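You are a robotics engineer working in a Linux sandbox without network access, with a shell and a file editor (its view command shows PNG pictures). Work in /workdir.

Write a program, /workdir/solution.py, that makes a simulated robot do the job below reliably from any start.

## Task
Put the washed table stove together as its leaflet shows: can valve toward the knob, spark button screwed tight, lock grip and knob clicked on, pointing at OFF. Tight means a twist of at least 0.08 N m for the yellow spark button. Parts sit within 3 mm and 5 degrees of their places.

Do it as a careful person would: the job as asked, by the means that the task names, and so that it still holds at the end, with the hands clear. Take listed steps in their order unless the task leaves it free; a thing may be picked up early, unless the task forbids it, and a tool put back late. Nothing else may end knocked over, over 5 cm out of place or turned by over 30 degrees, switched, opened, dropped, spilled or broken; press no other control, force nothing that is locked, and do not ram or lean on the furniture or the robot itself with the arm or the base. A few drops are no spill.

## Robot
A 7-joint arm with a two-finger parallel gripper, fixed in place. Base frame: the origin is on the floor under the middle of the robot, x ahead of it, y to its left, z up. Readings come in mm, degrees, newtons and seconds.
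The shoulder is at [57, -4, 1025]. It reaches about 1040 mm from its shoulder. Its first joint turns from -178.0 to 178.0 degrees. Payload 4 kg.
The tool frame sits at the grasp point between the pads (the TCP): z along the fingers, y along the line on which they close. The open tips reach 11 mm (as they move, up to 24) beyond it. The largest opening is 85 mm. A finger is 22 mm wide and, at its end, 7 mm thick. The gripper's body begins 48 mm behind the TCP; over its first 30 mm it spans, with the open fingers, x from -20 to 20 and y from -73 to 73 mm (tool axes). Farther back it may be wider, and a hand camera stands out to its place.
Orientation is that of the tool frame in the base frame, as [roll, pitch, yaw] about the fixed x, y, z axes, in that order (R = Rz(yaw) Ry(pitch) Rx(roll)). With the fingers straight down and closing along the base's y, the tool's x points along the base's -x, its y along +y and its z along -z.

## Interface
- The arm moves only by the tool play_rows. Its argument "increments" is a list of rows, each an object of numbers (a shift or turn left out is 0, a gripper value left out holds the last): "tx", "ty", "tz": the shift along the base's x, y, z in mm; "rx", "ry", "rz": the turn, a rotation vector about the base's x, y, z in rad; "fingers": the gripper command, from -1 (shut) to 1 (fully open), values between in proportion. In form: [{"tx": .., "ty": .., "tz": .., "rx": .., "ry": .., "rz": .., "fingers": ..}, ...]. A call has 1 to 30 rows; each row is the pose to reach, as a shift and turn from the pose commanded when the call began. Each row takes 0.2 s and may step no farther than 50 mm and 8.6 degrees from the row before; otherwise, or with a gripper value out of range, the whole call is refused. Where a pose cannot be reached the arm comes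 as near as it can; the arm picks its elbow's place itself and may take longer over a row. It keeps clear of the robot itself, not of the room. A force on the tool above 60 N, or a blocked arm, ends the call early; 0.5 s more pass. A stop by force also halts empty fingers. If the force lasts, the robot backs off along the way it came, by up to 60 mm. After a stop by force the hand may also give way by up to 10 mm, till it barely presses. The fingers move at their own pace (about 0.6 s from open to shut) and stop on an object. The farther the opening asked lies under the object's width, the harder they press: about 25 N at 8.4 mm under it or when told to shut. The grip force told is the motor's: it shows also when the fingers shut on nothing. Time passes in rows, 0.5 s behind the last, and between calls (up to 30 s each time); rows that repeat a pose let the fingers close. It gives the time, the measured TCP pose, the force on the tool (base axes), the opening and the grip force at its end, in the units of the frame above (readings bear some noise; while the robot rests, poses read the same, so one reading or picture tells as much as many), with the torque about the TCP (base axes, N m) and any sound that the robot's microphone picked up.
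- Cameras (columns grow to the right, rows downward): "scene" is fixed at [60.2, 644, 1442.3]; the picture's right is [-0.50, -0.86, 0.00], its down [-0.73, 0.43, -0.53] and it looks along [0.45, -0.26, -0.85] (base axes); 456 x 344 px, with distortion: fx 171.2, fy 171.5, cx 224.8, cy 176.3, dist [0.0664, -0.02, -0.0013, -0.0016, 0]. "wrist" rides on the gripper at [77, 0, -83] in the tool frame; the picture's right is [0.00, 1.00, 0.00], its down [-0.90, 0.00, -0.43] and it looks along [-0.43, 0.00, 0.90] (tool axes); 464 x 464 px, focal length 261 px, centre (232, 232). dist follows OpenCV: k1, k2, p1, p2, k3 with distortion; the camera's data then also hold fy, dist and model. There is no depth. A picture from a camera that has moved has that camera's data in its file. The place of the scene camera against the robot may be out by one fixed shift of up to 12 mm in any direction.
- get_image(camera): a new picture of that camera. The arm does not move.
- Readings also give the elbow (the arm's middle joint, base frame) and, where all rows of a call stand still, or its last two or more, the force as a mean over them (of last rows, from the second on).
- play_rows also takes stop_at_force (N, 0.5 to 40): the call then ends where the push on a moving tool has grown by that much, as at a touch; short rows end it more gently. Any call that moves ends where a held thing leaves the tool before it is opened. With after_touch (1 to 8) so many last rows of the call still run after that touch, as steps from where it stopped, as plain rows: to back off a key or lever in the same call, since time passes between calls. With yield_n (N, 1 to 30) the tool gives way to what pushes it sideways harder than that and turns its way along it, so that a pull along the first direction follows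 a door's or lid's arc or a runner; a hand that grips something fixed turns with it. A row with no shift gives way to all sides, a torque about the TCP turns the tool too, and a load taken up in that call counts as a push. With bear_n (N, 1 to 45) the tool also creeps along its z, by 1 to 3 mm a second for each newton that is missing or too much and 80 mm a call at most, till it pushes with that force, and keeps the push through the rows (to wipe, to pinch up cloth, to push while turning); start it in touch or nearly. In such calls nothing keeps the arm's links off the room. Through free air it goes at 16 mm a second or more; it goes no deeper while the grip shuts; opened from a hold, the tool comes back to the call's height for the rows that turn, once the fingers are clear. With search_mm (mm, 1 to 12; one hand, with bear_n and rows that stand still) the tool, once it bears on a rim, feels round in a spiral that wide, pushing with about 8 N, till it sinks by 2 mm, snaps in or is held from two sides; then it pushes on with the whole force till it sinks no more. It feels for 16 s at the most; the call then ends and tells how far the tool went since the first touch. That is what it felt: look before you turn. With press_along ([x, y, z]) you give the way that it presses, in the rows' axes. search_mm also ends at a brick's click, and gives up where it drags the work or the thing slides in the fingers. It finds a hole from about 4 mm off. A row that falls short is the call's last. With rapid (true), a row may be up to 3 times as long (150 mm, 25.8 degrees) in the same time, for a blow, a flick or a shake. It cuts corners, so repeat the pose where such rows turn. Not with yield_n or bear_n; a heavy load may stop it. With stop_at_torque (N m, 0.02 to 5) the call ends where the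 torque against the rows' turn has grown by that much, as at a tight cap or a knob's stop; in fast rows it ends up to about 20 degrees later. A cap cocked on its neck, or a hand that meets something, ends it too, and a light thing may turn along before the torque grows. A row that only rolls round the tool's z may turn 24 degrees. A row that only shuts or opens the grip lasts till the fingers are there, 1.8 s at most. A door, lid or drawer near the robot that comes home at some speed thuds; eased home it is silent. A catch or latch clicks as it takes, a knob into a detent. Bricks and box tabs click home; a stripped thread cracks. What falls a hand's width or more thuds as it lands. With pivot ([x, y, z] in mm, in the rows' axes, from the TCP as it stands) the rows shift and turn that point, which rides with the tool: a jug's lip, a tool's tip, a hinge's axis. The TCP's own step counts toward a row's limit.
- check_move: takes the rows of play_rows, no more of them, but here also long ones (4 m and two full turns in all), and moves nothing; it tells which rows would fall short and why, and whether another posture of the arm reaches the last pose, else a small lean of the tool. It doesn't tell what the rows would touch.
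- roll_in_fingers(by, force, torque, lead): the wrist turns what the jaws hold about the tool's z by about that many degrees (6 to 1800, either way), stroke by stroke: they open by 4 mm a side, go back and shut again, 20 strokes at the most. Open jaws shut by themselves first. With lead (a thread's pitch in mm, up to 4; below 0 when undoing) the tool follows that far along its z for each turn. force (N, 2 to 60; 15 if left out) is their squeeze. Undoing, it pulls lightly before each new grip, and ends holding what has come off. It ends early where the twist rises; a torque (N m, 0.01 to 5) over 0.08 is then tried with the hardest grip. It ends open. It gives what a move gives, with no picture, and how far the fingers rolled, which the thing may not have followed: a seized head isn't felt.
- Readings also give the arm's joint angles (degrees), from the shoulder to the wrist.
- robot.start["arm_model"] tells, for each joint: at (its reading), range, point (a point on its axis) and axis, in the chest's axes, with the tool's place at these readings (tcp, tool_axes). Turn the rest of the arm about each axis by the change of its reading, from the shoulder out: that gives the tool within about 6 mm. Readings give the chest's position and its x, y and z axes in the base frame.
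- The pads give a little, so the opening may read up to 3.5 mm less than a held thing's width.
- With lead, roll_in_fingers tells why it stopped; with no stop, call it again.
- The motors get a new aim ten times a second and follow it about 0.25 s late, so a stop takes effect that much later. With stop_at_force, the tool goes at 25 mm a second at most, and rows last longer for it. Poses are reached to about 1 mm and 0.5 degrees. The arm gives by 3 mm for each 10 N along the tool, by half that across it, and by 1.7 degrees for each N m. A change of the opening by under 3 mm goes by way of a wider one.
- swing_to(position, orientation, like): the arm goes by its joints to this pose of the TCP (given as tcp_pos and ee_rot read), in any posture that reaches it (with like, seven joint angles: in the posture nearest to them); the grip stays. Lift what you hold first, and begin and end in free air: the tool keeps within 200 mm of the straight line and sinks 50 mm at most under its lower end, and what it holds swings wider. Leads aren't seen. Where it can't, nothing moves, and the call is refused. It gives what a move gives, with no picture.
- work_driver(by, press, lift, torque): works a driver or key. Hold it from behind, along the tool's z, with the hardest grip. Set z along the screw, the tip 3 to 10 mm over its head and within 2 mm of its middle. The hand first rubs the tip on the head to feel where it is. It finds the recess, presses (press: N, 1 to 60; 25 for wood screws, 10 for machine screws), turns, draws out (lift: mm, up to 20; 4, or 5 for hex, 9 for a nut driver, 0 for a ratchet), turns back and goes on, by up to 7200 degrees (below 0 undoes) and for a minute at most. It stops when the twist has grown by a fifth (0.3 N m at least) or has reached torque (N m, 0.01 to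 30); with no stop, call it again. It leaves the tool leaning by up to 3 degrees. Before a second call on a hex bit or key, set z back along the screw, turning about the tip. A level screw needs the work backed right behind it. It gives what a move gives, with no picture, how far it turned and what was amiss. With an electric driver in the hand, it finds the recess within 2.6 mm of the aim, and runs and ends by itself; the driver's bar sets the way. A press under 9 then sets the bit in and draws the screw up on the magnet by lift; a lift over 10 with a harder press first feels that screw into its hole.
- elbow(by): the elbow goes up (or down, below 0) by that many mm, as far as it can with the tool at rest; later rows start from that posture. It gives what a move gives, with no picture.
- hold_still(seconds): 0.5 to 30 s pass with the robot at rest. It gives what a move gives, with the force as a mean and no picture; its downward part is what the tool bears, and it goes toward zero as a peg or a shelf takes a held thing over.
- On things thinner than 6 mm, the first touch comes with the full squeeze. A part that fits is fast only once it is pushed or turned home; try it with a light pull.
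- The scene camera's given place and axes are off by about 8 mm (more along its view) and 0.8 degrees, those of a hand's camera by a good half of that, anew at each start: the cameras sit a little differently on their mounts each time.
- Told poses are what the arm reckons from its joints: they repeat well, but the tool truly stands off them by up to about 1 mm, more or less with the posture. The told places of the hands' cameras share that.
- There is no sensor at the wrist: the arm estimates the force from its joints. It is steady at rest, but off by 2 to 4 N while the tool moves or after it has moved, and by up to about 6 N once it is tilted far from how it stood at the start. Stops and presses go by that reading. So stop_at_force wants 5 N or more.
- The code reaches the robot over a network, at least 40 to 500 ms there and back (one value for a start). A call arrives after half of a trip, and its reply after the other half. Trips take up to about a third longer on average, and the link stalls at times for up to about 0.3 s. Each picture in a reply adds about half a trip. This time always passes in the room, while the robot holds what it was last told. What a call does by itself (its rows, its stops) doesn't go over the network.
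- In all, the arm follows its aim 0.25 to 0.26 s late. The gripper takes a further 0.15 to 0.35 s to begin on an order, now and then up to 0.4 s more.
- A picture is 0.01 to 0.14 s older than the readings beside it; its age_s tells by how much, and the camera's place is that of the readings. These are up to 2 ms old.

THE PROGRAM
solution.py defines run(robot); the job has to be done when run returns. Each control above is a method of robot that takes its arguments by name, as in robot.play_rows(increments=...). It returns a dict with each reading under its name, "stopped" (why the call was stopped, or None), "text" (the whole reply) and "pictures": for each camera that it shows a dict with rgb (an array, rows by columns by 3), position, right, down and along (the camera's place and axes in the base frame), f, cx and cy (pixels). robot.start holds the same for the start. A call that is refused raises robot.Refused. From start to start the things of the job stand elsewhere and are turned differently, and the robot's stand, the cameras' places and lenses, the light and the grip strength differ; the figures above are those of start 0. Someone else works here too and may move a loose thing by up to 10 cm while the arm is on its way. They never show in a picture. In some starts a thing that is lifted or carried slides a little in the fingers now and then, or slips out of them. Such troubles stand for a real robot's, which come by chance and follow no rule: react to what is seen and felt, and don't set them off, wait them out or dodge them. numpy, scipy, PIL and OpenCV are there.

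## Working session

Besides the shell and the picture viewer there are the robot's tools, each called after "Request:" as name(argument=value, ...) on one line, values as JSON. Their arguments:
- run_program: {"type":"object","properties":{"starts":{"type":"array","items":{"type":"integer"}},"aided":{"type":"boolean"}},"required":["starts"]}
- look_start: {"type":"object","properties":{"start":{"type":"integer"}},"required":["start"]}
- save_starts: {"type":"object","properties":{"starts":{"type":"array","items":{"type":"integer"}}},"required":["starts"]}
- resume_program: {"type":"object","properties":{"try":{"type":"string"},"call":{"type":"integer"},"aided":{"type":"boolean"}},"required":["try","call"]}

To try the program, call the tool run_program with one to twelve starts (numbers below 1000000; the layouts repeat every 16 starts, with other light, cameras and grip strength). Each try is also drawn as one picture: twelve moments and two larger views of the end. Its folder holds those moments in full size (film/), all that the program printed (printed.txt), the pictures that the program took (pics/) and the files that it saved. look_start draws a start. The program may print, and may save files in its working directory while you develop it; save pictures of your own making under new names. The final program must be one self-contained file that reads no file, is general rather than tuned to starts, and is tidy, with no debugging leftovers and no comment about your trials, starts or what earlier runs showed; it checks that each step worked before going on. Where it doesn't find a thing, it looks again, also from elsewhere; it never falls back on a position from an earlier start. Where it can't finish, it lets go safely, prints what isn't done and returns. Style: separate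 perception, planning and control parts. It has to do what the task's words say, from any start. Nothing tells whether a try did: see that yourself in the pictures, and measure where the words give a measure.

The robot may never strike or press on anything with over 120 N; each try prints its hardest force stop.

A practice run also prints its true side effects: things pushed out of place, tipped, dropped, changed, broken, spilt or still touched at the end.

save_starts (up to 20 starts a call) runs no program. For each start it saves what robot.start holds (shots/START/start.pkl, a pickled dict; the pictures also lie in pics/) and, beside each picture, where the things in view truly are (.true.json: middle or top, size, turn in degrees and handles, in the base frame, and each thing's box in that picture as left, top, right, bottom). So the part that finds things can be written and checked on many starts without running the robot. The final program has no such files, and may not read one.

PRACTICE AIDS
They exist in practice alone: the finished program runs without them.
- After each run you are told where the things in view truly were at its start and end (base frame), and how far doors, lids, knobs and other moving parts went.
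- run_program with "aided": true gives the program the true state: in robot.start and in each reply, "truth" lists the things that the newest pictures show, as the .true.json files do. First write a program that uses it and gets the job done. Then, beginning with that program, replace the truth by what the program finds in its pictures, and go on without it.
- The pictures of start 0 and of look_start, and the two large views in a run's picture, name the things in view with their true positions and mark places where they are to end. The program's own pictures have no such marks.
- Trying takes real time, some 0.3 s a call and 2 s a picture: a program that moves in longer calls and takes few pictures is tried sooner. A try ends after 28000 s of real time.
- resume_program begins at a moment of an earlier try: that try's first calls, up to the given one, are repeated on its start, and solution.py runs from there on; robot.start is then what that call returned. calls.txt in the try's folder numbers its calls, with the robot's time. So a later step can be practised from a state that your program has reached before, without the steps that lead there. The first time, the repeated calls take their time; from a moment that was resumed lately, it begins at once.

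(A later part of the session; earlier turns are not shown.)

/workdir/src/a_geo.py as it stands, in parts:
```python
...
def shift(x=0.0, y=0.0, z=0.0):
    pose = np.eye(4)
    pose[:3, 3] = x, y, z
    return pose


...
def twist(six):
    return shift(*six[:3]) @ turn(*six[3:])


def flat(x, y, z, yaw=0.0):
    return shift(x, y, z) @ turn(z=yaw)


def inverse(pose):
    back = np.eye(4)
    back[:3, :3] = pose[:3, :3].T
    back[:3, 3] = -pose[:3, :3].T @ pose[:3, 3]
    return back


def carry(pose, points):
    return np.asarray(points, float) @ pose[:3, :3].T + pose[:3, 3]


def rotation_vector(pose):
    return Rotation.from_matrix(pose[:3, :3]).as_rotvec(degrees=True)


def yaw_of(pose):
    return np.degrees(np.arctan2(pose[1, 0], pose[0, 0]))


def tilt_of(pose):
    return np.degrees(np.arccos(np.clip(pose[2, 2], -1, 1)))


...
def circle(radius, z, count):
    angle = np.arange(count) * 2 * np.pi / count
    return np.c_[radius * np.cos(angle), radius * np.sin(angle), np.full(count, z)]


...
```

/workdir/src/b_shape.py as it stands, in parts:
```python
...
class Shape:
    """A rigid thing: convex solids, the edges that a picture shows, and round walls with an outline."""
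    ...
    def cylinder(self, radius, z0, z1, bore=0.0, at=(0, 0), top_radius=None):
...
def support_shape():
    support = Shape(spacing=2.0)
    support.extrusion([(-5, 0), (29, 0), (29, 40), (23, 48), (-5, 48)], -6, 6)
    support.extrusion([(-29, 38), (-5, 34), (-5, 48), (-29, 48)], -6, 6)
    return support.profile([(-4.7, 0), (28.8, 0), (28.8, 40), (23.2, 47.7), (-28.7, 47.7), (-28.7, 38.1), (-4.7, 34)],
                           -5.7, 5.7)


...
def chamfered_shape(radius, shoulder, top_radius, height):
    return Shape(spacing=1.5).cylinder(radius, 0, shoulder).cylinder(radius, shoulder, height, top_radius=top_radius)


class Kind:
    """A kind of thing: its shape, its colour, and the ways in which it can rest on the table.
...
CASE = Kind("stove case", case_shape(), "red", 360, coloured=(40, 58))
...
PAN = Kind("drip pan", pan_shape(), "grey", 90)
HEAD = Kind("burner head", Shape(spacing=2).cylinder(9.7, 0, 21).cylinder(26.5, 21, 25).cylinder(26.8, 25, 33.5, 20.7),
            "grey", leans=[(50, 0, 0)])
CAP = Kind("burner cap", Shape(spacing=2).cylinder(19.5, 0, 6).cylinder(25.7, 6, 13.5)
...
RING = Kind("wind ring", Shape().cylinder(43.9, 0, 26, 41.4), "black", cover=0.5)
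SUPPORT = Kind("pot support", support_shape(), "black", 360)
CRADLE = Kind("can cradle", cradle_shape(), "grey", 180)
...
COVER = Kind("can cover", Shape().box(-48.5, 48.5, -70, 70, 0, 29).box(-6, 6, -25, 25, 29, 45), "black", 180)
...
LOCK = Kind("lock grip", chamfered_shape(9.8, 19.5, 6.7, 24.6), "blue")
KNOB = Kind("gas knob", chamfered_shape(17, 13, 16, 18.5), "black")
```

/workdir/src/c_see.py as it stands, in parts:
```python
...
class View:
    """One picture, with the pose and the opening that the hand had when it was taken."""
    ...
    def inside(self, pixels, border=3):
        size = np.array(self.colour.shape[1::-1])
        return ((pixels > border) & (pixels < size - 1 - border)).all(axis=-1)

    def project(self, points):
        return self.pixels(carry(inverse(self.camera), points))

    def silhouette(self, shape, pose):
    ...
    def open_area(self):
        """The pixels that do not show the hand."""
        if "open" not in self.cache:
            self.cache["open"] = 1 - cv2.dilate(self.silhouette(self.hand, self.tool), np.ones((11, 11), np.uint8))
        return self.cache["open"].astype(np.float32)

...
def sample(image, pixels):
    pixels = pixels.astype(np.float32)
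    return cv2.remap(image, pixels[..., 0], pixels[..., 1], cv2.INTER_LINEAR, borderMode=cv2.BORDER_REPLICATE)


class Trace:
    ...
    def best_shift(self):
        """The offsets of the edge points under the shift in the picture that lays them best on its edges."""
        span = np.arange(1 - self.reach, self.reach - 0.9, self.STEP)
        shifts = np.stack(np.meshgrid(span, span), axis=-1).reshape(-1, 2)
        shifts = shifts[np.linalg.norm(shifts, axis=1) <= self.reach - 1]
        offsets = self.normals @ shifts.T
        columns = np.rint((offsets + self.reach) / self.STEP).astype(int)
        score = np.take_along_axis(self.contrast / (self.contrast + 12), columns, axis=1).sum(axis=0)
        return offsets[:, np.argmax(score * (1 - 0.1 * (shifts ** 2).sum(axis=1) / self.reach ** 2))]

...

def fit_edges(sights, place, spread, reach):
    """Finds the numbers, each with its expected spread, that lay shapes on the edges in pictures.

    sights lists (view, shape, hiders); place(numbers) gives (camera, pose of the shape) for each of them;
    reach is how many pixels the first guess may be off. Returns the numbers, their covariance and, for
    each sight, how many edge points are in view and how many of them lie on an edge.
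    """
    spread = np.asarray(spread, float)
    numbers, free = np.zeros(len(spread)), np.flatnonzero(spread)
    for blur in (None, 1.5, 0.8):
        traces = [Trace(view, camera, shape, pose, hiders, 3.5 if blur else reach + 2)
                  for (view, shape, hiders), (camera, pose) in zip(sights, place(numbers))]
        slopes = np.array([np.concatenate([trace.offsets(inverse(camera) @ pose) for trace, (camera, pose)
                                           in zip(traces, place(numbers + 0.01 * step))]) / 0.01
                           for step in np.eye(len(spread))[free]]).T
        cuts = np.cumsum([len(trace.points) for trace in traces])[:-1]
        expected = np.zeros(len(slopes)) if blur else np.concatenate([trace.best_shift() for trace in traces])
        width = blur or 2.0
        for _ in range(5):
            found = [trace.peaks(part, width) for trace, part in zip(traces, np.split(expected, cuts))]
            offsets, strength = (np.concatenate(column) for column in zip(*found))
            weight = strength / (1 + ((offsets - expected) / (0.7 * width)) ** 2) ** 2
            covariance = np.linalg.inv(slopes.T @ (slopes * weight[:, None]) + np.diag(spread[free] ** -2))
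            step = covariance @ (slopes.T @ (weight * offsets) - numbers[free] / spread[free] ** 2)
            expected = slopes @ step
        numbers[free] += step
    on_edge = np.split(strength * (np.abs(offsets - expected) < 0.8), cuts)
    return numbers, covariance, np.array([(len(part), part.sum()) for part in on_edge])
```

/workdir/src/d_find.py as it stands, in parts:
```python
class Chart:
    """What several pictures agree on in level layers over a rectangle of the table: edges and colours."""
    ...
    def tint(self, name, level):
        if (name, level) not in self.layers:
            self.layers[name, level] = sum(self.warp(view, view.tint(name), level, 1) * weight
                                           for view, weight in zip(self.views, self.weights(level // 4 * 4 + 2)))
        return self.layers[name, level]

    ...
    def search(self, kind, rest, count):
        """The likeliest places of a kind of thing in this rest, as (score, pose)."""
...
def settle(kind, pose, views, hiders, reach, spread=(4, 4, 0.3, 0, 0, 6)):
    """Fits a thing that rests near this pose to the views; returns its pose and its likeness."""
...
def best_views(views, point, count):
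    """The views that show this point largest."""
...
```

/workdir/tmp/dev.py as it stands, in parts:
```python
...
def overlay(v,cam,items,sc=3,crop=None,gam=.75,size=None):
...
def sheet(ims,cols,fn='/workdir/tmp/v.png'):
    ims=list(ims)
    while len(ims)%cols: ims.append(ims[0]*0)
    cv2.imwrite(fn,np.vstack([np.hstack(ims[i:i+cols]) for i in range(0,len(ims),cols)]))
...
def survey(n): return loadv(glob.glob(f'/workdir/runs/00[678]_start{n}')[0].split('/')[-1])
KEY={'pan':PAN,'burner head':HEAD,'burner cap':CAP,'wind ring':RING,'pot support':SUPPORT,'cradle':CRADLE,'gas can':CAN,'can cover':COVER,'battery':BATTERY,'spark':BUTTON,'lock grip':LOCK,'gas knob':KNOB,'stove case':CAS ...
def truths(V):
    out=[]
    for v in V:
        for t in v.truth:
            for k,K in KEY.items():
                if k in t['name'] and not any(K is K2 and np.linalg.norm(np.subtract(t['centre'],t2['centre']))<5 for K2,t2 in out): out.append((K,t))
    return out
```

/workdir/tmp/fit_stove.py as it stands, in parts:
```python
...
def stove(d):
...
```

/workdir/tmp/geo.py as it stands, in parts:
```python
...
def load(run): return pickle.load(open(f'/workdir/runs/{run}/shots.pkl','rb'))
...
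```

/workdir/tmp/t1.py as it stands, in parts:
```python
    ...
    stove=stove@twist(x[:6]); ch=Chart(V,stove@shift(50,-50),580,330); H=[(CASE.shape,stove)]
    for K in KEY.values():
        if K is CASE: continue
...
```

```bash
cd /workdir/tmp && cat > t2.py <<'E'
from dev import *
import time
for n in range(16):
    V=survey(n); T=truths(V); cs=[t for K,t in T if K is CASE]; c=cs[0]; stove=flat(*c['centre'][:2],740,c['yaw'])
    mount=np.eye(4)
    for U,reach in (([V[i] for i in (0,3,4,7)],10),([V[i] for i in (0,3,4,7,8,9,10)],9),([V[i] for i in (0,3,4,7,8,9,10)],4)):
        def place(x):
            return [(shift(*x[12+3*i:15+3*i])@v.told@mount@twist(x[6:12]),stove@twist(x[:6])) for i,v in enumerate(U)]
        x,cov,cnt=fit_edges([(v,CASE.shape,[]) for v in U],place,[3,3,3,.1,.1,1,4,4,4,.6,.6,.6]+[.3]*3*len(U),reach)
        mount=mount@twist(x[6:12]); stove=stove@twist(x[:6])
        print(n,len(cs),len(T),stove[:3,3]-[*c['centre'][:2],740],mount[:3,3],rotation_vector(mount),(cnt[:,1]/cnt[:,0]))
E
python3 t2.py
```

```text
0 1 17 [ 0.72  0.47 -0.27] [-5.34  1.39 -0.47] [ 0.06  0.25 -0.68] [0.9  0.89 0.87 0.87]
0 1 17 [ 0.63 -0.14 -0.11] [-5.5   1.83 -0.61] [ 0.04  0.31 -0.65] [0.9  0.89 0.87 0.87 0.89 0.88 0.91]
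0 1 17 [ 0.63 -0.14 -0.05] [-5.52  1.88 -0.66] [ 0.04  0.31 -0.65] [0.9  0.89 0.87 0.87 0.89 0.88 0.91]
1 1 16 [0.33 4.64 2.69] [ 2.4  -1.95  4.81] [ 1.   -0.23  0.13] [0.67 0.64 0.39 0.66]
1 1 16 [-1.29  1.33  1.67] [ 2.73 -2.69  7.81] [ 0.14 -0.17  0.07] [0.87 0.82 0.8  0.8  0.84 0.8  0.53]
1 1 16 [-0.62  0.17 -0.35] [ 2.76 -1.89 10.28] [ 0.16 -0.1   0.19] [0.87 0.81 0.8  0.8  0.84 0.82 0.86]
2 1 17 [ 0.08  1.18 -1.21] [-1.55 -1.23 -2.23] [-0.13 -0.03  0.01] [0.85 0.79 0.78 0.78]
2 1 17 [0.89 0.87 0.32] [-0.98 -0.86 -3.74] [-0.06 -0.02  0.06] [0.85 0.79 0.78 0.78 0.85 0.84 0.86]
2 1 17 [0.9  0.87 0.47] [-0.98 -0.79 -3.88] [-0.06 -0.02  0.06] [0.85 0.79 0.78 0.78 0.85 0.85 0.86]
3 1 16 [-5.63 -4.94 -2.08] [-0.4   2.55 -3.58] [-0.36 -0.12 -0.07] [0.36 0.44 0.56 0.57]
3 1 16 [-2.12 -0.9  -3.26] [ 0.61  3.34 -5.41] [ 0.32 -0.31  0.11] [0.41 0.52 0.63 0.56 0.37 0.52 0.33]
3 1 16 [-1.19 -0.44  0.34] [  1.8    2.97 -12.84] [ 0.29 -0.33 -0.04] [0.66 0.65 0.81 0.82 0.46 0.75 0.39]
4 1 16 [ 0.72  0.91 -1.94] [-0.74  1.44 -3.41] [ 0.6  -0.62 -0.03] [0.9  0.84 0.85 0.83]
4 1 16 [ 0.36  0.29 -0.35] [-0.64  1.85 -5.03] [ 0.55 -0.63 -0.02] [0.91 0.85 0.85 0.84 0.88 0.85 0.86]
4 1 16 [ 0.35  0.28 -0.22] [-0.64  1.89 -5.15] [ 0.55 -0.63 -0.02] [0.91 0.85 0.85 0.84 0.88 0.85 0.86]
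5 1 17 [-4.16 -0.88 -3.35] [-9.15  2.57 -5.78] [-0.33  0.41  0.01] [0.75 0.75 0.55 0.57]
5 1 17 [ 0.   -0.3  -2.03] [ -1.4   -0.03 -10.84] [-0.33 -0.5  -0.  ] [0.93 0.87 0.89 0.89 0.77 0.87 0.87]
5 1 17 [ 0.19 -0.44 -1.82] [ -1.13  -0.53 -11.21] [-0.41 -0.51  0.01] [0.93 0.87 0.89 0.89 0.9  0.87 0.87]
6 1 16 [-0.35 -0.18  0.59] [2.35 1.53 1.11] [ 0.43 -0.02 -0.28] [0.86 0.79 0.78 0.78]
6 1 16 [-0.22 -0.72 -0.49] [2.01 1.73 2.33] [ 0.4   0.05 -0.25] [0.85 0.8  0.79 0.77 0.81 0.84 0.85]
6 1 16 [-0.21 -0.72 -0.56] [1.97 1.71 2.4 ] [ 0.4   0.06 -0.25] [0.85 0.8  0.78 0.78 0.81 0.84 0.85]
7 1 17 [ 0.89 -0.34 -1.81] [ 0.79 -0.02 -3.45] [-0.25  0.12  0.01] [0.88 0.84 0.78 0.83]
7 1 17 [ 0.6  -0.44 -0.27] [ 0.44  0.8  -4.73] [-0.15  0.16 -0.01] [0.88 0.84 0.78 0.84 0.87 0.86 0.86]
7 1 17 [ 0.6  -0.44 -0.08] [ 0.41  0.91 -4.91] [-0.14  0.17 -0.01] [0.88 0.84 0.78 0.84 0.87 0.85 0.86]
8 1 17 [1.36 1.04 1.37] [-1.62  0.63  2.4 ] [ 0.   -0.16 -0.11] [0.81 0.77 0.73 0.77]
8 1 17 [ 0.75  0.7  -0.56] [-2.47  1.61  4.55] [ 0.07 -0.1  -0.12] [0.81 0.77 0.73 0.77 0.77 0.79 0.83]
8 1 17 [ 0.77  0.72 -0.65] [-2.5   1.61  4.63] [ 0.07 -0.09 -0.12] [0.81 0.77 0.73 0.77 0.77 0.79 0.82]
9 1 16 [ 0.52  0.25 -0.87] [-0.84 -2.37 -1.57] [ 0.31 -0.33  0.37] [0.89 0.87 0.85 0.86]
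9 1 16 [ 1.55 -0.28 -0.72] [-0.1  -2.56 -1.77] [ 0.28 -0.31  0.46] [0.89 0.87 0.85 0.85 0.87 0.85 0.85]
9 1 16 [ 1.56 -0.28 -0.72] [-0.12 -2.55 -1.77] [ 0.28 -0.3   0.46] [0.89 0.87 0.85 0.86 0.87 0.85 0.85]
10 1 16 [0.77 1.49 2.07] [ 0.33 -3.02  3.67] [ 0.03 -0.45 -0.14] [0.8  0.75 0.72 0.69]
10 1 16 [ 0.69  0.38 -0.54] [ 0.95 -2.13  6.49] [ 0.04 -0.44 -0.09] [0.8  0.75 0.72 0.69 0.75 0.74 0.8 ]
10 1 16 [ 0.72  0.39 -0.69] [ 0.95 -2.16  6.63] [ 0.04 -0.44 -0.09] [0.79 0.74 0.71 0.69 0.75 0.73 0.8 ]
11 1 16 [7.78 3.37 1.67] [ 3.45 -3.45  3.16] [ 0.04 -0.05 -0.12] [0.63 0.5  0.58 0.64]
11 1 16 [ 2.8   2.3  -2.28] [ 0.58 -4.17  9.73] [-0.94 -0.08 -0.15] [0.72 0.89 0.86 0.66 0.4  0.78 0.41]
11 1 16 [1.16 2.   0.49] [-1.13 -1.53  9.23] [-0.71  0.13 -0.24] [0.91 0.9  0.89 0.86 0.37 0.87 0.51]
12 1 16 [0.43 1.69 1.84] [ 0.97 -0.34  3.27] [-0.12 -0.07  0.2 ] [0.76 0.72 0.62 0.61]
12 1 16 [-0.26  0.22  0.8 ] [0.32 1.21 4.67] [-0.11  0.05  0.22] [0.76 0.72 0.62 0.58 0.72 0.7  0.72]
12 1 16 [-0.22  0.21  0.8 ] [0.27 1.28 4.68] [-0.1   0.06  0.22] [0.77 0.72 0.62 0.58 0.72 0.7  0.72]
13 1 16 [ 0.54  1.25 -1.38] [-0.57 -4.16 -2.49] [-0.33  0.37 -0.61] [0.85 0.8  0.78 0.77]
13 1 16 [ 0.55  0.74 -0.13] [-0.33 -2.97 -3.6 ] [-0.21  0.37 -0.59] [0.85 0.8  0.78 0.8  0.82 0.79 0.8 ]
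13 1 16 [0.54 0.74 0.05] [-0.33 -2.86 -3.77] [-0.2   0.37 -0.59] [0.85 0.8  0.78 0.8  0.82 0.79 0.8 ]
14 1 17 [-0.37  0.35  2.11] [ 1.68 -4.3   3.69] [ 0.04 -0.04  0.17] [0.85 0.73 0.77 0.8 ]
14 1 17 [-0.58  0.66 -0.8 ] [ 1.5  -4.9   6.47] [-0.03 -0.06  0.15] [0.85 0.79 0.78 0.8  0.83 0.82 0.84]
14 1 17 [-0.56  0.68 -1.01] [ 1.49 -4.98  6.68] [-0.04 -0.06  0.15] [0.85 0.79 0.78 0.8  0.82 0.81 0.84]
15 1 16 [0.62 0.43 1.97] [-3.89  2.79  3.57] [-0.05 -0.13 -0.03] [0.89 0.86 0.87 0.84]
15 1 16 [ 0.36 -0.74 -1.04] [-3.52  3.65  6.55] [-0.08 -0.1   0.03] [0.89 0.86 0.87 0.85 0.88 0.85 0.87]
15 1 16 [ 0.36 -0.73 -1.24] [-3.56  3.58  6.77] [-0.08 -0.09  0.02] [0.89 0.86 0.87 0.86 0.88 0.85 0.87]
```

```bash
cd /workdir && python3 - <<'E'
s=open('src/c_see.py').read()
s=s.replace("def fit_edges(sights, place, spread, reach):","def fit_edges(sights, place, spread, reach, guess=None):")
s=s.replace("    numbers, free = np.zeros(len(spread)), np.flatnonzero(spread)\n","    numbers, free = np.zeros(len(spread)) if guess is None else np.array(guess), np.flatnonzero(spread)\n")
s=s.replace('''        span = np.arange(1 - self.reach, self.reach - 0.9, self.STEP)
''','''        span = np.arange(1 - self.reach, self.reach - 0.9, self.STEP if self.reach < 10 else 1.0)
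''')
open('src/c_see.py','w').write(s)
s=open('src/d_find.py').read()
s+='''

def reddest_place(view, height):
    """Where on a level plane the view shows the most red within the size of the stove, or None."""
    chart = Chart([view], shift(z=height), 1100, 1100)
    red = cv2.blur(chart.tint("red", 0), (60, 60))
    row, column = np.unravel_index(red.argmax(), red.shape)
    return carry(chart.corner, [column * chart.CELL, row * chart.CELL, 0]) if red.max() > 0.12 else None


def find_case(view, near):
    """The pose of the stove's case in one view, on a table of only roughly known height, or None."""
    chart = Chart([view], shift(*near), 300, 300)
    found = [pose for level in range(-36, 37, 12) for pose in chart.search(CASE, shift(z=level), 1)]
    for _, pose in sorted(found, key=lambda pair: -pair[0])[:3]:
        pose, like = settle(CASE, pose, [view], [], 5, (6, 6, 10, 0.6, 0.6, 2))
        if like > 0.55:
            return pose
    return None


def calibrate(views, case):
    """The camera's true place against its told one and the pose of the case, or None if the views disagree."""
    spread = [15, 15, 15, 0.8, 0.8, 2, 4, 4, 8, 0.6, 0.6, 0.6] + [0.3] * 3 * len(views)
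    numbers = np.zeros(len(spread))
    for count in range(1, len(views) + 1):
        def place(numbers):
            mount, pose = twist(numbers[6:12]), case @ twist(numbers[:6])
            return [(shift(*numbers[12 + 3 * k:15 + 3 * k]) @ view.told @ mount, pose)
                    for k, view in enumerate(views[:count])]

        for reach in (18, 4):
            numbers, _, counts = fit_edges([(view, CASE.shape, []) for view in views[:count]], place, spread, reach, numbers)
    if (counts[:, 1] < 0.5 * counts[:, 0]).any():
        return None
    return twist(numbers[6:12]), case @ twist(numbers[:6])
'''
open('src/d_find.py','w').write(s)
E
cd tmp && cat > t2.py <<'E'
from dev import *
import time
out={}
for n in range(16):
    V=survey(n); T=truths(V); c=[t for K,t in T if K is CASE][0]; t0=time.time()
    st=pickle.load(open(f'../shots/{n}/start.pkl','rb')); p=reddest_place(View(st['pictures']['scene'],np.eye(4),85),800)
    e=None if p is None else p[:2]-c['centre'][:2]
    p=reddest_place(V[0],800); case=find_case(V[0],p-[0,0,60]); t1=time.time()
    r=calibrate([V[i] for i in (0,7,9,8,10)],case)
    if r is None: print(n,'FAIL'); continue
    mount,stove=r; out[n]=r
    print(n,e,case[:3,3]-[*c['centre'][:2],740],stove[:3,3]-[*c['centre'][:2],740],rotation_vector(stove)-[0,0,c['yaw']],mount[:3,3],rotation_vector(mount),round(t1-t0,1),round(time.time()-t1,1))
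pickle.dump(out,open('calib.pkl','wb'))
E
python3 t2.py
```

```text
0 [-40.  24.] [ 4.24 -0.91 -0.9 ] [ 0.62 -0.16  0.08] [ 0.07 -0.13  0.24] [-5.42  1.86 -0.76] [ 0.03  0.29 -0.59] 6.2 0.8
1 [-37.  38.] [-3.34 -1.5   9.87] [-0.63  0.15 -0.15] [ 0.1  -0.04  0.24] [ 2.82 -1.79 10.1 ] [ 0.16 -0.11  0.19] 6.3 0.7
2 [-22.  40.] [ 1.61  0.22 -3.43] [0.9  0.88 0.28] [ 0.17 -0.11 -0.26] [-1.02 -0.88 -3.72] [-0.06 -0.01  0.05] 6.3 0.8
3 [-29.  41.] [  0.05   0.42 -16.01] [-0.18  1.36 -0.38] [-0.   -0.09 -0.54] [  0.24  -0.64 -15.44] [-0.01 -0.09 -0.09] 6.3 0.7
4 [-26.  29.] [ 3.29 -3.88 -4.82] [ 0.33  0.24 -0.25] [ 0.01 -0.02  0.21] [-0.67  1.77 -5.05] [ 0.53 -0.63 -0.02] 6.0 0.7
5 [-28.  32.] [  5.19  -1.54 -12.57] [ 0.18 -0.43 -2.44] [-0.13 -0.05 -0.08] [ -1.28  -1.03 -10.51] [-0.46 -0.47  0.06] 6.0 0.8
6 [-40.  34.] [-2.77 -0.74  1.83] [-0.2  -0.72 -0.35] [ 0.05 -0.21  0.08] [1.95 1.7  2.26] [ 0.37  0.07 -0.24] 6.1 0.7
7 [-37.  21.] [-0.16  1.51 -5.38] [ 0.57 -0.46 -0.36] [ 0.16 -0.14 -0.03] [ 0.4   0.81 -4.68] [-0.13  0.18 -0.06] 6.0 0.7
8 [-28.  37.] [4.18 0.6  3.89] [ 0.77  0.7  -0.52] [ 0.16 -0.13 -0.48] [-2.6   1.63  4.5 ] [ 0.07 -0.07 -0.13] 6.1 0.7
9 [-29.  23.] [ 1.93 -4.48 -2.16] [ 1.56 -0.29 -0.64] [ 0.03 -0.15 -0.27] [-0.25 -2.6  -1.79] [ 0.26 -0.27  0.46] 6.0 0.7Traceback (most recent call last):
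  File "/workdir/tmp/t2.py", line 9, in <module>
    r=calibrate([V[i] for i in (0,7,9,8,10)],case)
  File "<string>", line 176, in calibrate
  File "<string>", line 156, in fit_edges
  File "<string>", line 171, in place
ValueError: matmul: Input operand 0 does not have enough dimensions (has 0, gufunc core with signature (n?,k),(k,m?)->(n?,m?) requires 1)
```

```bash
cd /workdir/tmp && cat > t3.py <<'E'
from dev import *
for n in (10,12,0,3):
    V=survey(n); T=truths(V); c=[t for K,t in T if K is CASE][0]; view=V[0]
    near=reddest_place(view,800)-[0,0,60]; print(near,c['centre'],c['yaw'])
    chart = Chart([view], shift(*near), 300, 300)
    for level in range(-36,37,12):
        for s,p in chart.search(CASE, shift(z=level), 1):
            q,l=settle(CASE, p, [view], [], 5, (6, 6, 10, 0.6, 0.6, 2)); print(level,round(s,2),p[:3,3],round(yaw_of(p)),q[:3,3],round(l,2))
    m=view.project(carry(q,CASE.marks))[None]; print(sample(view.tint('red'),m), [sample(a,m)[0].round(1) for a in view.cache['hsv']])
E
python3 t3.py
```

```text
[379. 439. 740.] [409.0, 402.0, 777.0] -45.0
-36 0.21 [355. 499. 704.] 130 [351.59 500.34 703.21] 0.2
-24 0.25 [337. 418. 716.] -136 [339.   417.83 720.24] 0.29
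-12 0.32 [415. 394. 728.] -46 [411.84 392.15 732.32] 0.39
0 0.4 [412. 397. 740.] -46 [413.61 398.33 741.47] 0.43
12 0.41 [412. 400. 752.] -46 [409.57 402.46 752.43] 0.52
24 0.27 [415. 403. 764.] -39 [414.29 402.39 759.8 ] 0.21
36 0.2 [415. 403. 776.] -37 [416.03 403.66 773.64] 0.18
[[1. 0. 1. 1. 1. 1. 1. 0. 1. 0. 1. 1. 1. 1. 1. 0. 1. 1. 1. 1. 1. 1. 1. 1.]] [array([  4. ,  21.8,   3.8,   3. ,   1.2,   2.1,   2.5, 231.7,   1.2, 257.3,   2.9, 355. ,   3.3,   2.6,   3.2,  51.6,   2.6,   2.9,   1.5,   1.2,   1.1,   4.2,   2.1,   3.4], dtype=float32), array([0.7, 0.2, 0.7, 0.7, 0.7, 0.7, 0.7, 0. , 0.6, 0. , 0.7, 0.5, 0.7, 0.6, 0.5, 0.1, 0.7, 0.7, 0.7, 0.8, 0.6, 0.5, 0.6, 0.5], dtype=float32), array([119.3,  11.8, 137.4, 138.1,  26.9, 109.2, 131. ,  75.3, 110.5,  92.2, 129.2,  20.2, 109.4, 116.7, 143.8,   8. , 126.7, 114.6, 137.7,  40.8, 113.4, 149.6, 141.3, 149.7], dtype=float32)]
[373. 604. 740.] [402.0, 563.0, 777.0] -47.0
-36 0.24 [421. 643. 704.] 43 [422.38 649.83 704.88] 0.27
-24 0.28 [328. 589. 716.] -137 [327.32 589.8  719.33] 0.23
-12 0.34 [403. 559. 728.] -48 [404.44 558.13 732.64] 0.38
0 0.4 [403. 565. 740.] -48 [402.19 565.32 745.38] 0.75
12 0.4 [403. 565. 752.] -47 [402.24 565.3  745.43] 0.76
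24 0.26 [355. 661. 764.] 125 [354.49 662.45 761.84] 0.21
36 0.23 [355. 658. 776.] 125 [353.13 661.94 773.74] 0.17
[[0.31 0.   1.   1.   0.   1.   1.   0.   1.   0.   1.   0.   1.   1.   1.   0.   1.   1.   1.   0.   0.   1.   1.   1.  ]] [array([  1.1,  96.6,   1.9,   2.4,  69.4,   1.7,   1.9,  86.5,   1.7, 335.1,   1.4,   4.6,   1.4,   2. ,   2.3,  12.7,   1.1,   2.2,   1.8,  67.3,  35.7,   2.4,   1.5,   2.2], dtype=float32), array([0.3, 0. , 0.7, 0.7, 0. , 0.6, 0.6, 0. , 0.7, 0. , 0.6, 0. , 0.6, 0.7, 0.7, 0. , 0.5, 0.7, 0.7, 0. , 0.1, 0.7, 0.7, 0.7], dtype=float32), array([170.8, 150.7, 147.7, 144.4, 179. , 142.7, 154.8, 158.3, 137.4, 143.4, 160. , 172.4, 158.3, 111. , 140.5, 178.3, 165.5, 141.1, 148.5, 176.2,  88.6, 125.8, 144.2, 146.7], dtype=float32)]
[421. 634. 740.] [446.0, 595.0, 777.0] -48.0
-36 0.26 [376. 619. 704.] -138 [377.75 618.45 711.82] 0.35
-24 0.31 [379. 616. 716.] -140 [379.39 617.37 719.89] 0.39
-12 0.33 [454. 589. 728.] -48 [450.69 589.19 728.8 ] 0.65
0 0.43 [451. 595. 740.] -48 [450.24 594.09 739.1 ] 0.89
12 0.31 [451. 595. 752.] -48 [452.71 596.94 751.8 ] 0.49
24 0.25 [376. 616. 764.] -138 [377.08 616.13 763.41] 0.32
36 0.22 [373. 616. 776.] -138 [374.06 618.43 775.29] 0.33
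[[1.   0.   1.   1.   0.   1.   1.   0.   1.   0.73 1.   1.   1.   0.   1.   1.   1.   1.   1.   0.   0.   1.   1.   1.  ]] [array([  1.7, 216.4,   2.2,   2.6,   7.7,   3. ,   2.2,  28.7,   2.1,   3.7,   2. ,   1.6,   1.9,   2. ,   2.3,   1.9,   2. ,   2.8,   2.3,   9. , 216.9,   2.3,   2.4,   2.2], dtype=float32), array([0.8, 0. , 0.7, 0.7, 0.1, 0.4, 0.7, 0. , 0.8, 0.4, 0.7, 0.4, 0.7, 0.3, 0.7, 0.5, 0.7, 0.6, 0.7, 0.1, 0. , 0.6, 0.7, 0.6], dtype=float32), array([ 73.7, 233.6, 139.2, 140.5,  23.9, 145.7, 132.5, 101. ,  95.1,  70.6, 137.9, 160.1, 137.9,  83. , 116. , 156.8, 138.8, 145.3, 139.8,  22.2, 244.4, 126.7, 142.4, 146.9], dtype=float32)]
[418. 619. 740.] [450.0, 584.0, 777.0] -44.0
-36 0.31 [379. 604. 704.] -133 [377.94 601.17 706.33] 0.41
-24 0.36 [469. 658. 716.] 44 [468.03 657.16 720.22] 0.47
-12 0.4 [451. 583. 728.] -44 [450.05 584.42 723.99] 0.88
0 0.28 [373. 601. 740.] -136 [374.58 601.49 738.39] 0.34
12 0.23 [373. 601. 752.] -134 [375.65 600.72 748.91] 0.27
24 0.2 [364. 601. 764.] -137 [359.75 601.73 762.39] 0.27
36 0.18 [370. 598. 776.] -137 [366.55 599.82 775.76] 0.21
[[1.   0.   1.   1.   0.   1.   1.   0.   1.   1.   1.   0.93 1.   0.   1.   0.   1.   1.   1.   0.   0.   1.   1.   1.  ]] [array([  1.8,  72.8,   1.6,   2.2, 356.1,   0.7,   1.6,  68. ,   1.7,   1.3,   2.1, 294. ,   2.4, 359.8,   1.4,  96. ,   1.9,   0.9,   2.2,  15. ,  64.5,   1.2,   1.5,   1.5], dtype=float32), array([0.7, 0. , 0.7, 0.6, 0.1, 0.5, 0.7, 0. , 0.7, 0.6, 0.7, 0.4, 0.7, 0.2, 0.7, 0. , 0.7, 0.6, 0.7, 0.1, 0. , 0.6, 0.7, 0.6], dtype=float32), array([108.2, 220.3, 126.1, 129.7,  17.1, 129.9, 126.8,   6.7,  86.6,  54.8, 123.6, 154.5, 122.9, 163.9, 110.1, 211.6, 130. , 134. , 125.6,  17.6, 232.2, 113.7, 127.2, 136.9], dtype=float32)]
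```

```bash
cd /workdir && python3 - <<'E'
s=open('src/d_find.py').read()
a=s.index('def find_case'); b=s.index('def calibrate')
s=s[:a]+'''def find_case(view, near):
    """The pose of the stove's case in one view, on a table of only roughly known height, or None."""
    chart = Chart([view], shift(*near), 270, 270)
    found = [pair for level in range(-30, 31, 15) for pair in chart.search(CASE, shift(z=level), 1)]
    for _, rough in sorted(found, key=lambda pair: -pair[0])[:3]:
        fits = [settle(CASE, rough @ flat(0, 0, z, yaw), [view], [], 6, (6, 6, 10, 0.6, 0.6, 2))
                for z in (-7, 0, 7) for yaw in (-1, 0, 1)]
        pose, like = max(fits, key=lambda fit: fit[1])
        if like > 0.55:
            return pose
    return None


'''+s[b:]
open('src/d_find.py','w').write(s)
E
cd tmp && python3 t2.py
```

```text
0 [-40.  24.] [ 4.24 -0.91 -0.9 ] [ 0.62 -0.16  0.08] [ 0.07 -0.13  0.24] [-5.42  1.86 -0.76] [ 0.03  0.29 -0.59] 4.4 0.8
1 [-37.  38.] [-3.34 -1.46  9.89] [-0.63  0.15 -0.15] [ 0.09 -0.04  0.24] [ 2.82 -1.79 10.1 ] [ 0.16 -0.11  0.19] 4.4 0.7
2 [-22.  40.] [ 1.61  0.22 -3.44] [0.9  0.87 0.27] [ 0.17 -0.11 -0.26] [-1.02 -0.88 -3.71] [-0.06 -0.01  0.05] 4.5 0.8
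3 [-29.  41.] [  0.05   0.42 -16.01] [-0.19  1.36 -0.39] [-0.01 -0.08 -0.54] [  0.25  -0.64 -15.42] [-0.01 -0.09 -0.09] 4.5 0.8
4 [-26.  29.] [ 3.29 -3.89 -4.81] [ 0.34  0.24 -0.25] [ 0.01 -0.02  0.21] [-0.67  1.77 -5.05] [ 0.53 -0.63 -0.02] 4.4 0.8
5 [-28.  32.] [  5.2   -1.54 -12.57] [ 0.18 -0.43 -2.44] [-0.13 -0.05 -0.08] [ -1.28  -1.03 -10.51] [-0.46 -0.47  0.06] 4.4 0.8
6 [-40.  34.] [-2.77 -0.74  1.83] [-0.2  -0.73 -0.35] [ 0.05 -0.21  0.08] [1.95 1.7  2.27] [ 0.37  0.07 -0.24] 4.3 0.7
7 [-37.  21.] [-0.16  1.5  -5.39] [ 0.57 -0.46 -0.36] [ 0.16 -0.14 -0.03] [ 0.4   0.81 -4.68] [-0.13  0.18 -0.06] 4.3 0.8
8 [-28.  37.] [4.19 0.6  3.89] [ 0.77  0.7  -0.5 ] [ 0.16 -0.12 -0.48] [-2.59  1.65  4.48] [ 0.07 -0.08 -0.13] 4.3 0.7
9 [-29.  23.] [ 1.93 -4.49 -2.14] [ 1.57 -0.29 -0.63] [ 0.03 -0.15 -0.27] [-0.22 -2.6  -1.81] [ 0.26 -0.27  0.46] 4.4 0.7
10 [ 39. -68.] [ 1.07 -2.75  6.17] [ 0.67  0.35 -0.51] [ 0.05 -0.13 -0.52] [ 0.91 -2.1   6.5 ] [ 0.04 -0.42 -0.07] 4.2 0.7
11 [-18.  35.] [ 2.89  4.06 10.82] [0.96 0.58 0.49] [ 0.22 -0.06 -0.34] [-0.85  2.38 10.51] [-0.28  0.16 -0.18] 4.4 0.8
12 [-35.  38.] [0.17 2.31 5.39] [-0.26  0.18  0.8 ] [ 0.08 -0.31  0.09] [0.27 1.26 4.71] [-0.1   0.07  0.2 ] 4.5 0.7
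13 [-25.  13.] [-2.1  -0.17 -4.38] [0.51 0.71 0.32] [ 0.21 -0.04  0.12] [-0.37 -2.62 -4.1 ] [-0.17  0.38 -0.59] 4.3 0.8
14 [-25.  29.] [-2.89 -3.34  5.83] [-0.57  0.67 -0.92] [ 0.06 -0.04 -0.15] [ 1.43 -5.    6.62] [-0.05 -0.05  0.17] 4.7 0.9
15 [-27.  29.] [6.4  0.63 5.73] [ 0.34 -0.73 -0.97] [-0.01 -0.13 -0.43] [-3.53  3.62  6.57] [-0.1  -0.08  0.09] 4.8 0.8
```

```bash
cd /workdir && python3 - <<'E'
s=open('tmp/t1.py').read()
a=s.index('    def place(x)'); b=s.index('    for K in KEY')
s=s[:a]+'''    mount,stove=pickle.load(open('calib.pkl','rb'))[n]
    for v in V: v.camera=v.told@mount
    ch=Chart(V,stove@shift(50,-50),580,330); H=[(CASE.shape,stove)]
'''+s[b:]
open('tmp/t1.py','w').write(s)
E
cd tmp && time python3 t1.py $(seq 0 15)
```

```text
MISS 7 drying stand
drip pan       true min chart 0.55 like 0.61 err 1.6 yaw 0.5 | false max chart 0.23 like  [   0.16    0.39    3.   -297.     90.  ] [   0.16    0.39    5.   -305.     33.  ] [   0.17    0.38   11.   -306.     42.  ]
burner head    true min chart 0.26 like 0.35 err 4.7 yaw 172.7 | false max chart 0.45 like  [   0.42    0.66    3.   -359.   -227.  ] [   0.45    0.63   11.   -343.   -240.  ] [   0.42    0.55    9.   -344.   -211.  ]
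burner cap     true min chart 0.49 like 0.71 err 2.1 yaw 0.0 | false max chart 0.21 like  [   0.05    0.21    0.   -522.   -162.  ] [   0.13    0.2     6.    441.   -261.  ] [  0.2   0.2   0.  210.  -53. ]
wind ring      true min chart 0.71 like 0.60 err 1.8 yaw 0.0 | false max chart 0.25 like  [   0.18    0.5     5.    137.   -375.  ] [   0.2     0.47    4.    151.   -380.  ] [   0.22    0.46    5.    -42.   -379.  ]
pot support    true min chart 0.30 like 0.68 err 1.9 yaw 1.8 | false max chart 0.29 like  [  0.28   0.71   9.   190.   231.  ] [   0.28    0.51    7.    216.   -219.  ] [  0.28   0.45   7.   244.   212.  ]
can cradle     true min chart 0.27 like 0.53 err 2.2 yaw 0.6 | false max chart 0.27 like  [  0.2    0.47   9.   232.   -48.  ] [  0.2    0.46  11.   269.   -17.  ] [  0.18   0.44   1.   539.   191.  ]
gas can        true min chart 0.36 like 0.63 err 1.7 yaw 0.0 | false max chart 0.29 like  [   0.24    0.42    9.    482.   -215.  ] [   0.23    0.42    5.    497.   -146.  ] [   0.24    0.41    0.    509.   -153.  ]
can cover      true min chart 0.39 like 0.49 err 2.0 yaw 0.5 | false max chart 0.39 like  [  0.27   0.51   4.   342.    44.  ] [  0.23   0.5    9.   347.   -12.  ] [  0.26   0.49   8.   413.    91.  ]
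battery        true min chart 0.18 like 0.70 err 1.8 yaw 0.0 | false max chart 0.11 like  [  0.06   0.46  11.   151.   169.  ] [   0.03    0.45    0.     61.   -266.  ] [   0.05    0.44    6.   -518.     81.  ]
spark button   true min chart 0.61 like 0.51 err 2.0 yaw 0.0 | false max chart 0.34 like  [   0.24    0.59    0.   -102.   -194.  ] [   0.23    0.56    3.   -113.   -188.  ] [   0.16    0.51    3.   -109.   -179.  ]
lock grip      true min chart 0.44 like 0.62 err 1.6 yaw 0.0 | false max chart 0.23 like  [  0.18   0.31   5.   575.   -10.  ] [  0.21   0.31  11.   568.    36.  ] [  0.16   0.29   0.   582.    -8.  ]
gas knob       true min chart 0.30 like 0.35 err 1.8 yaw 0.0 | false max chart 0.33 like  [   0.2     0.48   15.   -372.    -79.  ] [   0.2     0.47   15.   -361.    -79.  ] [   0.19    0.46    5.    595.   -273.  ]
drying stand   true min chart 0.49 like 0.67 err 2.0 yaw 2.0 | false max chart 0.58 like  [   0.58    0.86    3.   -342.   -164.  ] [   0.49    0.83    9.   -346.   -130.  ] [   0.44    0.82   15.   -355.   -147.  ]
[[  0.38   0.79   0.2  171.66   0.    50.09 757.46]
 [  0.37   0.72   0.89 172.19   1.    49.94 758.06]
 [  0.5    0.84   1.4    0.     2.     0.2  757.49]
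 [  0.39   0.52   4.75  47.62   2.    49.94 763.76]
 [  0.5    0.9    1.02   0.     3.     0.08 756.8 ]
 [  0.48   0.81   0.56   0.     4.     0.02 762.43]
 [  0.33   0.76   0.96 157.18   5.    50.12 755.07]
 [  0.26   0.44   3.26   0.     5.     0.13 752.54]
 [  0.52   0.77   1.18   0.     6.     0.21 756.39]
 [  0.49   0.85   0.48   0.     7.     0.21 761.82]
 [  0.54   0.69   1.19   0.     8.     0.2  756.02]
 [  0.51   0.89   0.71   0.     9.     0.15 756.73]
 [  0.44   0.65   0.99   0.    10.     0.14 762.26]
 [  0.53   0.89   0.97   0.    11.     0.22 758.33]
 [  0.47   0.62   0.94   0.    12.     0.32 762.48]
 [  0.49   0.7    0.98 172.71  13.    50.19 758.57]
 [  0.3    0.35   4.75   0.    13.     0.21 755.47]
 [  0.49   0.8    1.33   0.    14.     0.07 757.28]
 [  0.4    0.81   1.76 157.54  15.    49.95 756.17]]
real	1m11.738s
user	1m26.778s
sys	0m1.124s
```

```bash
cd /workdir/tmp && cat > t3.py <<'E'
from dev import *
ims=[]
for n,K in ((0,HEAD),(5,HEAD),(15,HEAD),(12,HEAD)):
    V=survey(n); T=truths(V); mount,stove=pickle.load(open('calib.pkl','rb'))[n]
    for v in V: v.camera=v.told@mount
    t=[t for K2,t in T if K2 is K][0]; print(t)
    ch=Chart(V,shift(*t['centre'][:2],stove[2,3]),60,60)
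    s,p=max(sum([ch.search(K,r,1) for r in K.rests],[]),key=lambda c:c[0]); W=best_views(V,p[:3,3],4)
    q,l=settle(K,p,W,[],3,(3,3,3,2,2,5)); print(q[:3,2],q[:3,3],l,tilt_of(q))
    for v in (W*2)[:3]: ims+= [overlay(v,v.camera,[(K.shape,q)],size=300)]; c=v.project(np.array(t['centre'])); ims+=[overlay(v,v.camera,[(K.shape,shift(z=5000))],size=300,crop=(*c,32))]
sheet(ims,6)
for n in range(16):
    V=survey(n); T=truths(V); mount,stove=pickle.load(open('calib.pkl','rb'))[n]
    for v in V: v.camera=v.told@mount
    o=[]
    for K in (KNOB,COVER,SUPPORT,RING):
        t=[t for K2,t in T if K2 is K][0]; p=flat(*t['centre'][:2],740,t['yaw']); W=best_views(V,p[:3,3],4)
        o.append([int(np.median(sample(v.cache['hsv'][2],v.project(carry(p,K.marks))[None]))) for v in W if v.tint('black') is not None]); o.append(round(settle(K,p,W,[],3)[1],2))
    print(n,*o)
E
python3 t3.py
```

```text
{'name': 'grey burner head', 'centre': [73.0, 751.0, 757.0], 'size': [54.0, 54.0, 34.0], 'yaw': 56.0, 'tilt': 50, 'foot_top_z': [722.0, 793.0]}
[-0.58  0.5   0.64] [ 82.75 743.02 745.98] 0.7815831431631037 50.1131202650942
{'name': 'grey burner head', 'centre': [132.0, 665.0, 757.0], 'size': [54.0, 54.0, 34.0], 'yaw': 50.0, 'tilt': 50, 'foot_top_z': [718.0, 797.0]}
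[-0.34  0.69  0.64] [138.63 653.74 738.84] 0.6445466023155425 50.261268296624436
{'name': 'grey burner head', 'centre': [112.0, 682.0, 757.0], 'size': [54.0, 54.0, 34.0], 'yaw': -27.0, 'tilt': 50, 'foot_top_z': [718.0, 797.0]}
[0.59 0.5  0.63] [103.07 672.15 746.  ] 0.8143620122031238 50.82017018748254
{'name': 'grey burner head', 'centre': [44.0, 682.0, 762.0], 'size': [54.0, 54.0, 34.0], 'yaw': -30.0, 'tilt': 0, 'foot_top_z': [745.0, 779.0]}
[-0.01  0.01  1.  ] [ 43.49 681.5  745.52] 0.6271729308063612 1.0635374454605724
0 [45, 58] 0.75 [44, 34, 40] 0.83 [42, 111] 0.74 [40, 23, 34] 0.88
1 [42, 35, 48, 68] 0.79 [35, 27, 30, 25] 0.69 [65, 53, 28] 0.86 [49, 26, 24, 28] 0.67
2 [40, 51, 69] 0.75 [35, 35, 35] 0.79 [42, 49, 34, 44] 0.81 [46, 36, 48] 0.7
3 [34, 60, 41, 17] 0.77 [39, 26, 33, 24] 0.79 [11, 44, 10, 28] 0.88 [38, 45, 32, 33] 0.82
4 [76, 41, 71] 0.73 [38, 59, 39, 47] 0.81 [34, 121, 75, 53] 0.8 [59, 49, 43] 0.74
5 [35, 189, 66] 0.35 [35, 31] 0.7 [18, 15, 11, 43] 0.84 [44, 36, 34] 0.8
6 [48, 43, 114] 0.58 [42, 30, 34, 35] 0.75 [14, 48, 101, 10] 0.77 [18, 70, 19, 22] 0.59
7 [69, 101, 140, 59] 0.51 [39, 30, 31, 25] 0.71 [69, 32] 0.82 [50, 33, 31, 33] 0.72
8 [59, 46, 80, 63] 0.76 [42, 32, 30, 24] 0.76 [58, 12, 13, 25] 0.77 [51, 76, 51] 0.64
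9 [41, 88] 0.63 [55, 34, 32, 39] 0.8 [16, 17, 16, 46] 0.85 [45, 38, 38] 0.76
10 [44, 50, 32, 145] 0.71 [39, 25, 27, 21] 0.7 [87, 34, 17, 16] 0.72 [41, 42, 35] 0.63
11 [60, 67, 51, 71] 0.87 [36, 35, 34, 34] 0.82 [26, 30, 38, 44] 0.84 [34, 48, 48, 26] 0.88
12 [55, 42, 50, 66] 0.69 [34, 31, 29, 25] 0.51 [25, 31, 25, 44] 0.7 [40, 48, 43, 49] 0.6
13 [47, 40, 40, 38] 0.79 [26, 20, 24] 0.76 [33, 28, 47, 34] 0.77 [48, 40, 19, 12] 0.68
14 [47, 98, 53, 146] 0.63 [58, 38, 39, 33] 0.75 [24, 27, 55, 65] 0.88 [37, 53, 27, 18] 0.67
15 [52, 46, 142] 0.66 [50, 33, 46, 36] 0.75 [62, 15, 67] 0.87 [46, 28, 22, 62] 0.81
```

View /workdir/tmp/v.png

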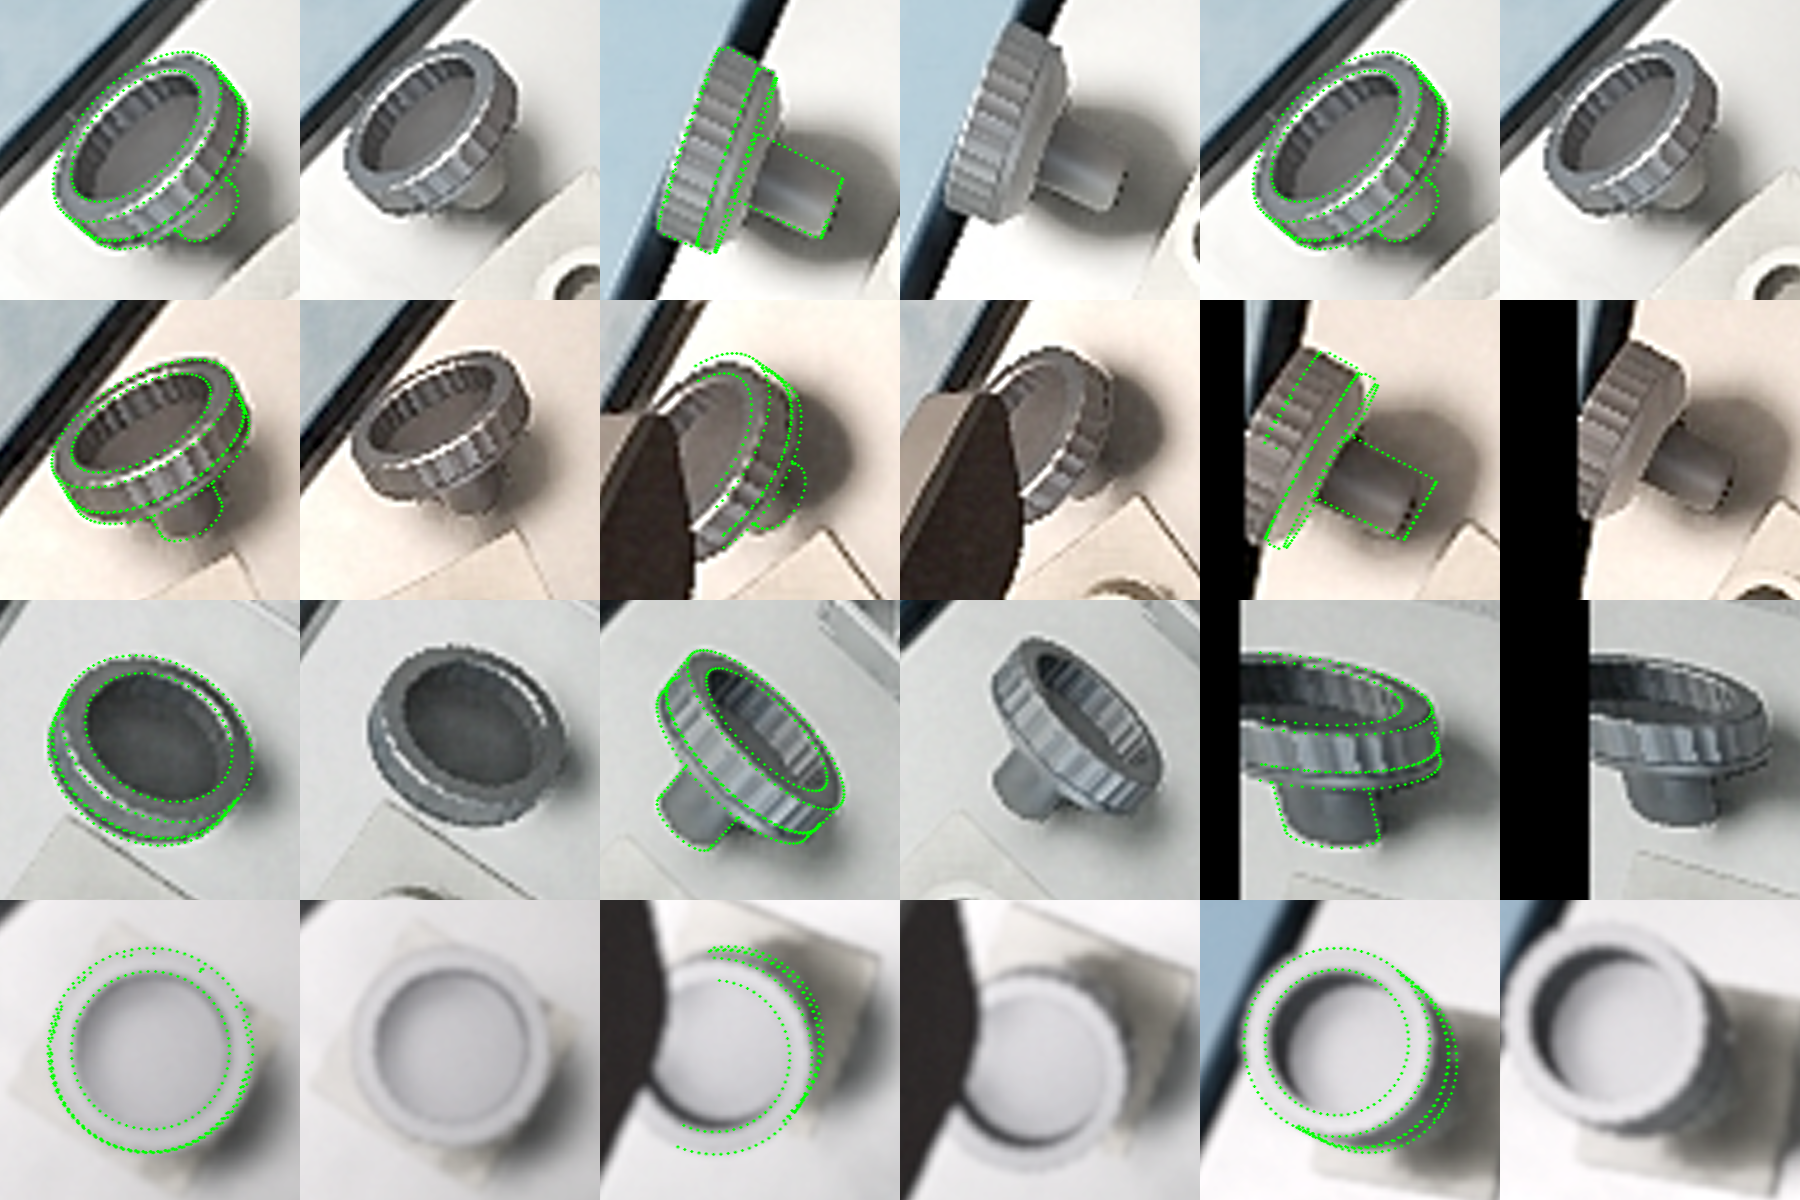

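```bash
cd /workdir && python3 - <<'E'
s=open('src/b_shape.py').read()
s=s.replace('''HEAD = Kind("burner head", Shape(spacing=2).cylinder(9.7, 0, 21).cylinder(26.5, 21, 25).cylinder(26.8, 25, 33.5, 20.7),
            "grey", leans=[(50, 0, 0)])''','''HEAD = Kind("burner head", Shape(spacing=2).cylinder(9.7, 0, 18).cylinder(22, 18, 22, top_radius=26)
            .cylinder(26.6, 22, 33.7, 20.7), "grey", leans=[(50, 0, 0)])
HEAD.rests.append(shift(z=5))''')
s=s.replace('support_shape(), "black", 360)','support_shape(), "black", 360, cover=0.55)')
s=s.replace('chamfered_shape(17, 13, 16, 18.5), "black")','chamfered_shape(17, 13, 16, 18.5), "black", cover=0.45)')
open('src/b_shape.py','w').write(s)
E
cd tmp && cat > t4.py <<'E'
from dev import *
ims=[]
def clear(view):
    grey=view.tint('grey'); v=cv2.GaussianBlur(view.cache['hsv'][2],(0,0),1.0)
    rough=cv2.morphologyEx(v,cv2.MORPH_GRADIENT,np.ones((3,3),np.uint8))>9+0.04*v
    return cv2.erode(((grey>0.5)&~rough).astype(np.uint8),np.ones((7,7),np.uint8))
for n in (11,5,9,4):
    V=survey(n); T=truths(V); mount,stove=pickle.load(open('calib.pkl','rb'))[n]
    for v in V: v.camera=v.told@mount
    things=[(K.shape,flat(*t['centre'][:2],740,t['yaw'])) for K,t in T]
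    M=[]
    for v in V:
        known=cv2.dilate(np.max([v.silhouette(s,p) for s,p in things],axis=0),np.ones((15,15),np.uint8))
        M.append(np.maximum(known,clear(v)))
    X,Y=np.meshgrid(np.arange(-520,680,3.),np.arange(350,-400,-3.)); row=[]
    for z in (50,100,150):
        P=carry(stove,np.stack([X,Y,X*0+z],-1)); seen=0;free=0
        for v,m in zip(V,M):
            px=v.project(P); w=v.inside(px)*sample(v.open_area(),px); seen=seen+w; free=free+w*sample(m.astype(np.float32),px)
        occ=1-free/(seen+1e-3)
        im=np.dstack([255*(seen<.5),255*occ*(seen>.5),255*(occ>.8)*(seen>.5)]).astype(np.uint8)
        for s,p in things:
            for q in carry(inverse(stove)@p,s.points)[::3]: cv2.circle(im,(int((q[0]+520)/3),int((350-q[1])/3)),0,(255,255,255))
        ims.append(im)
    ims.append(cv2.resize((V[6].colour[:,:,::-1]*(.5+.5*M[6][...,None])).astype(np.uint8),(400,250)))
sheet(ims,4)
E
python3 t4.py
```

```text
(no output)
```

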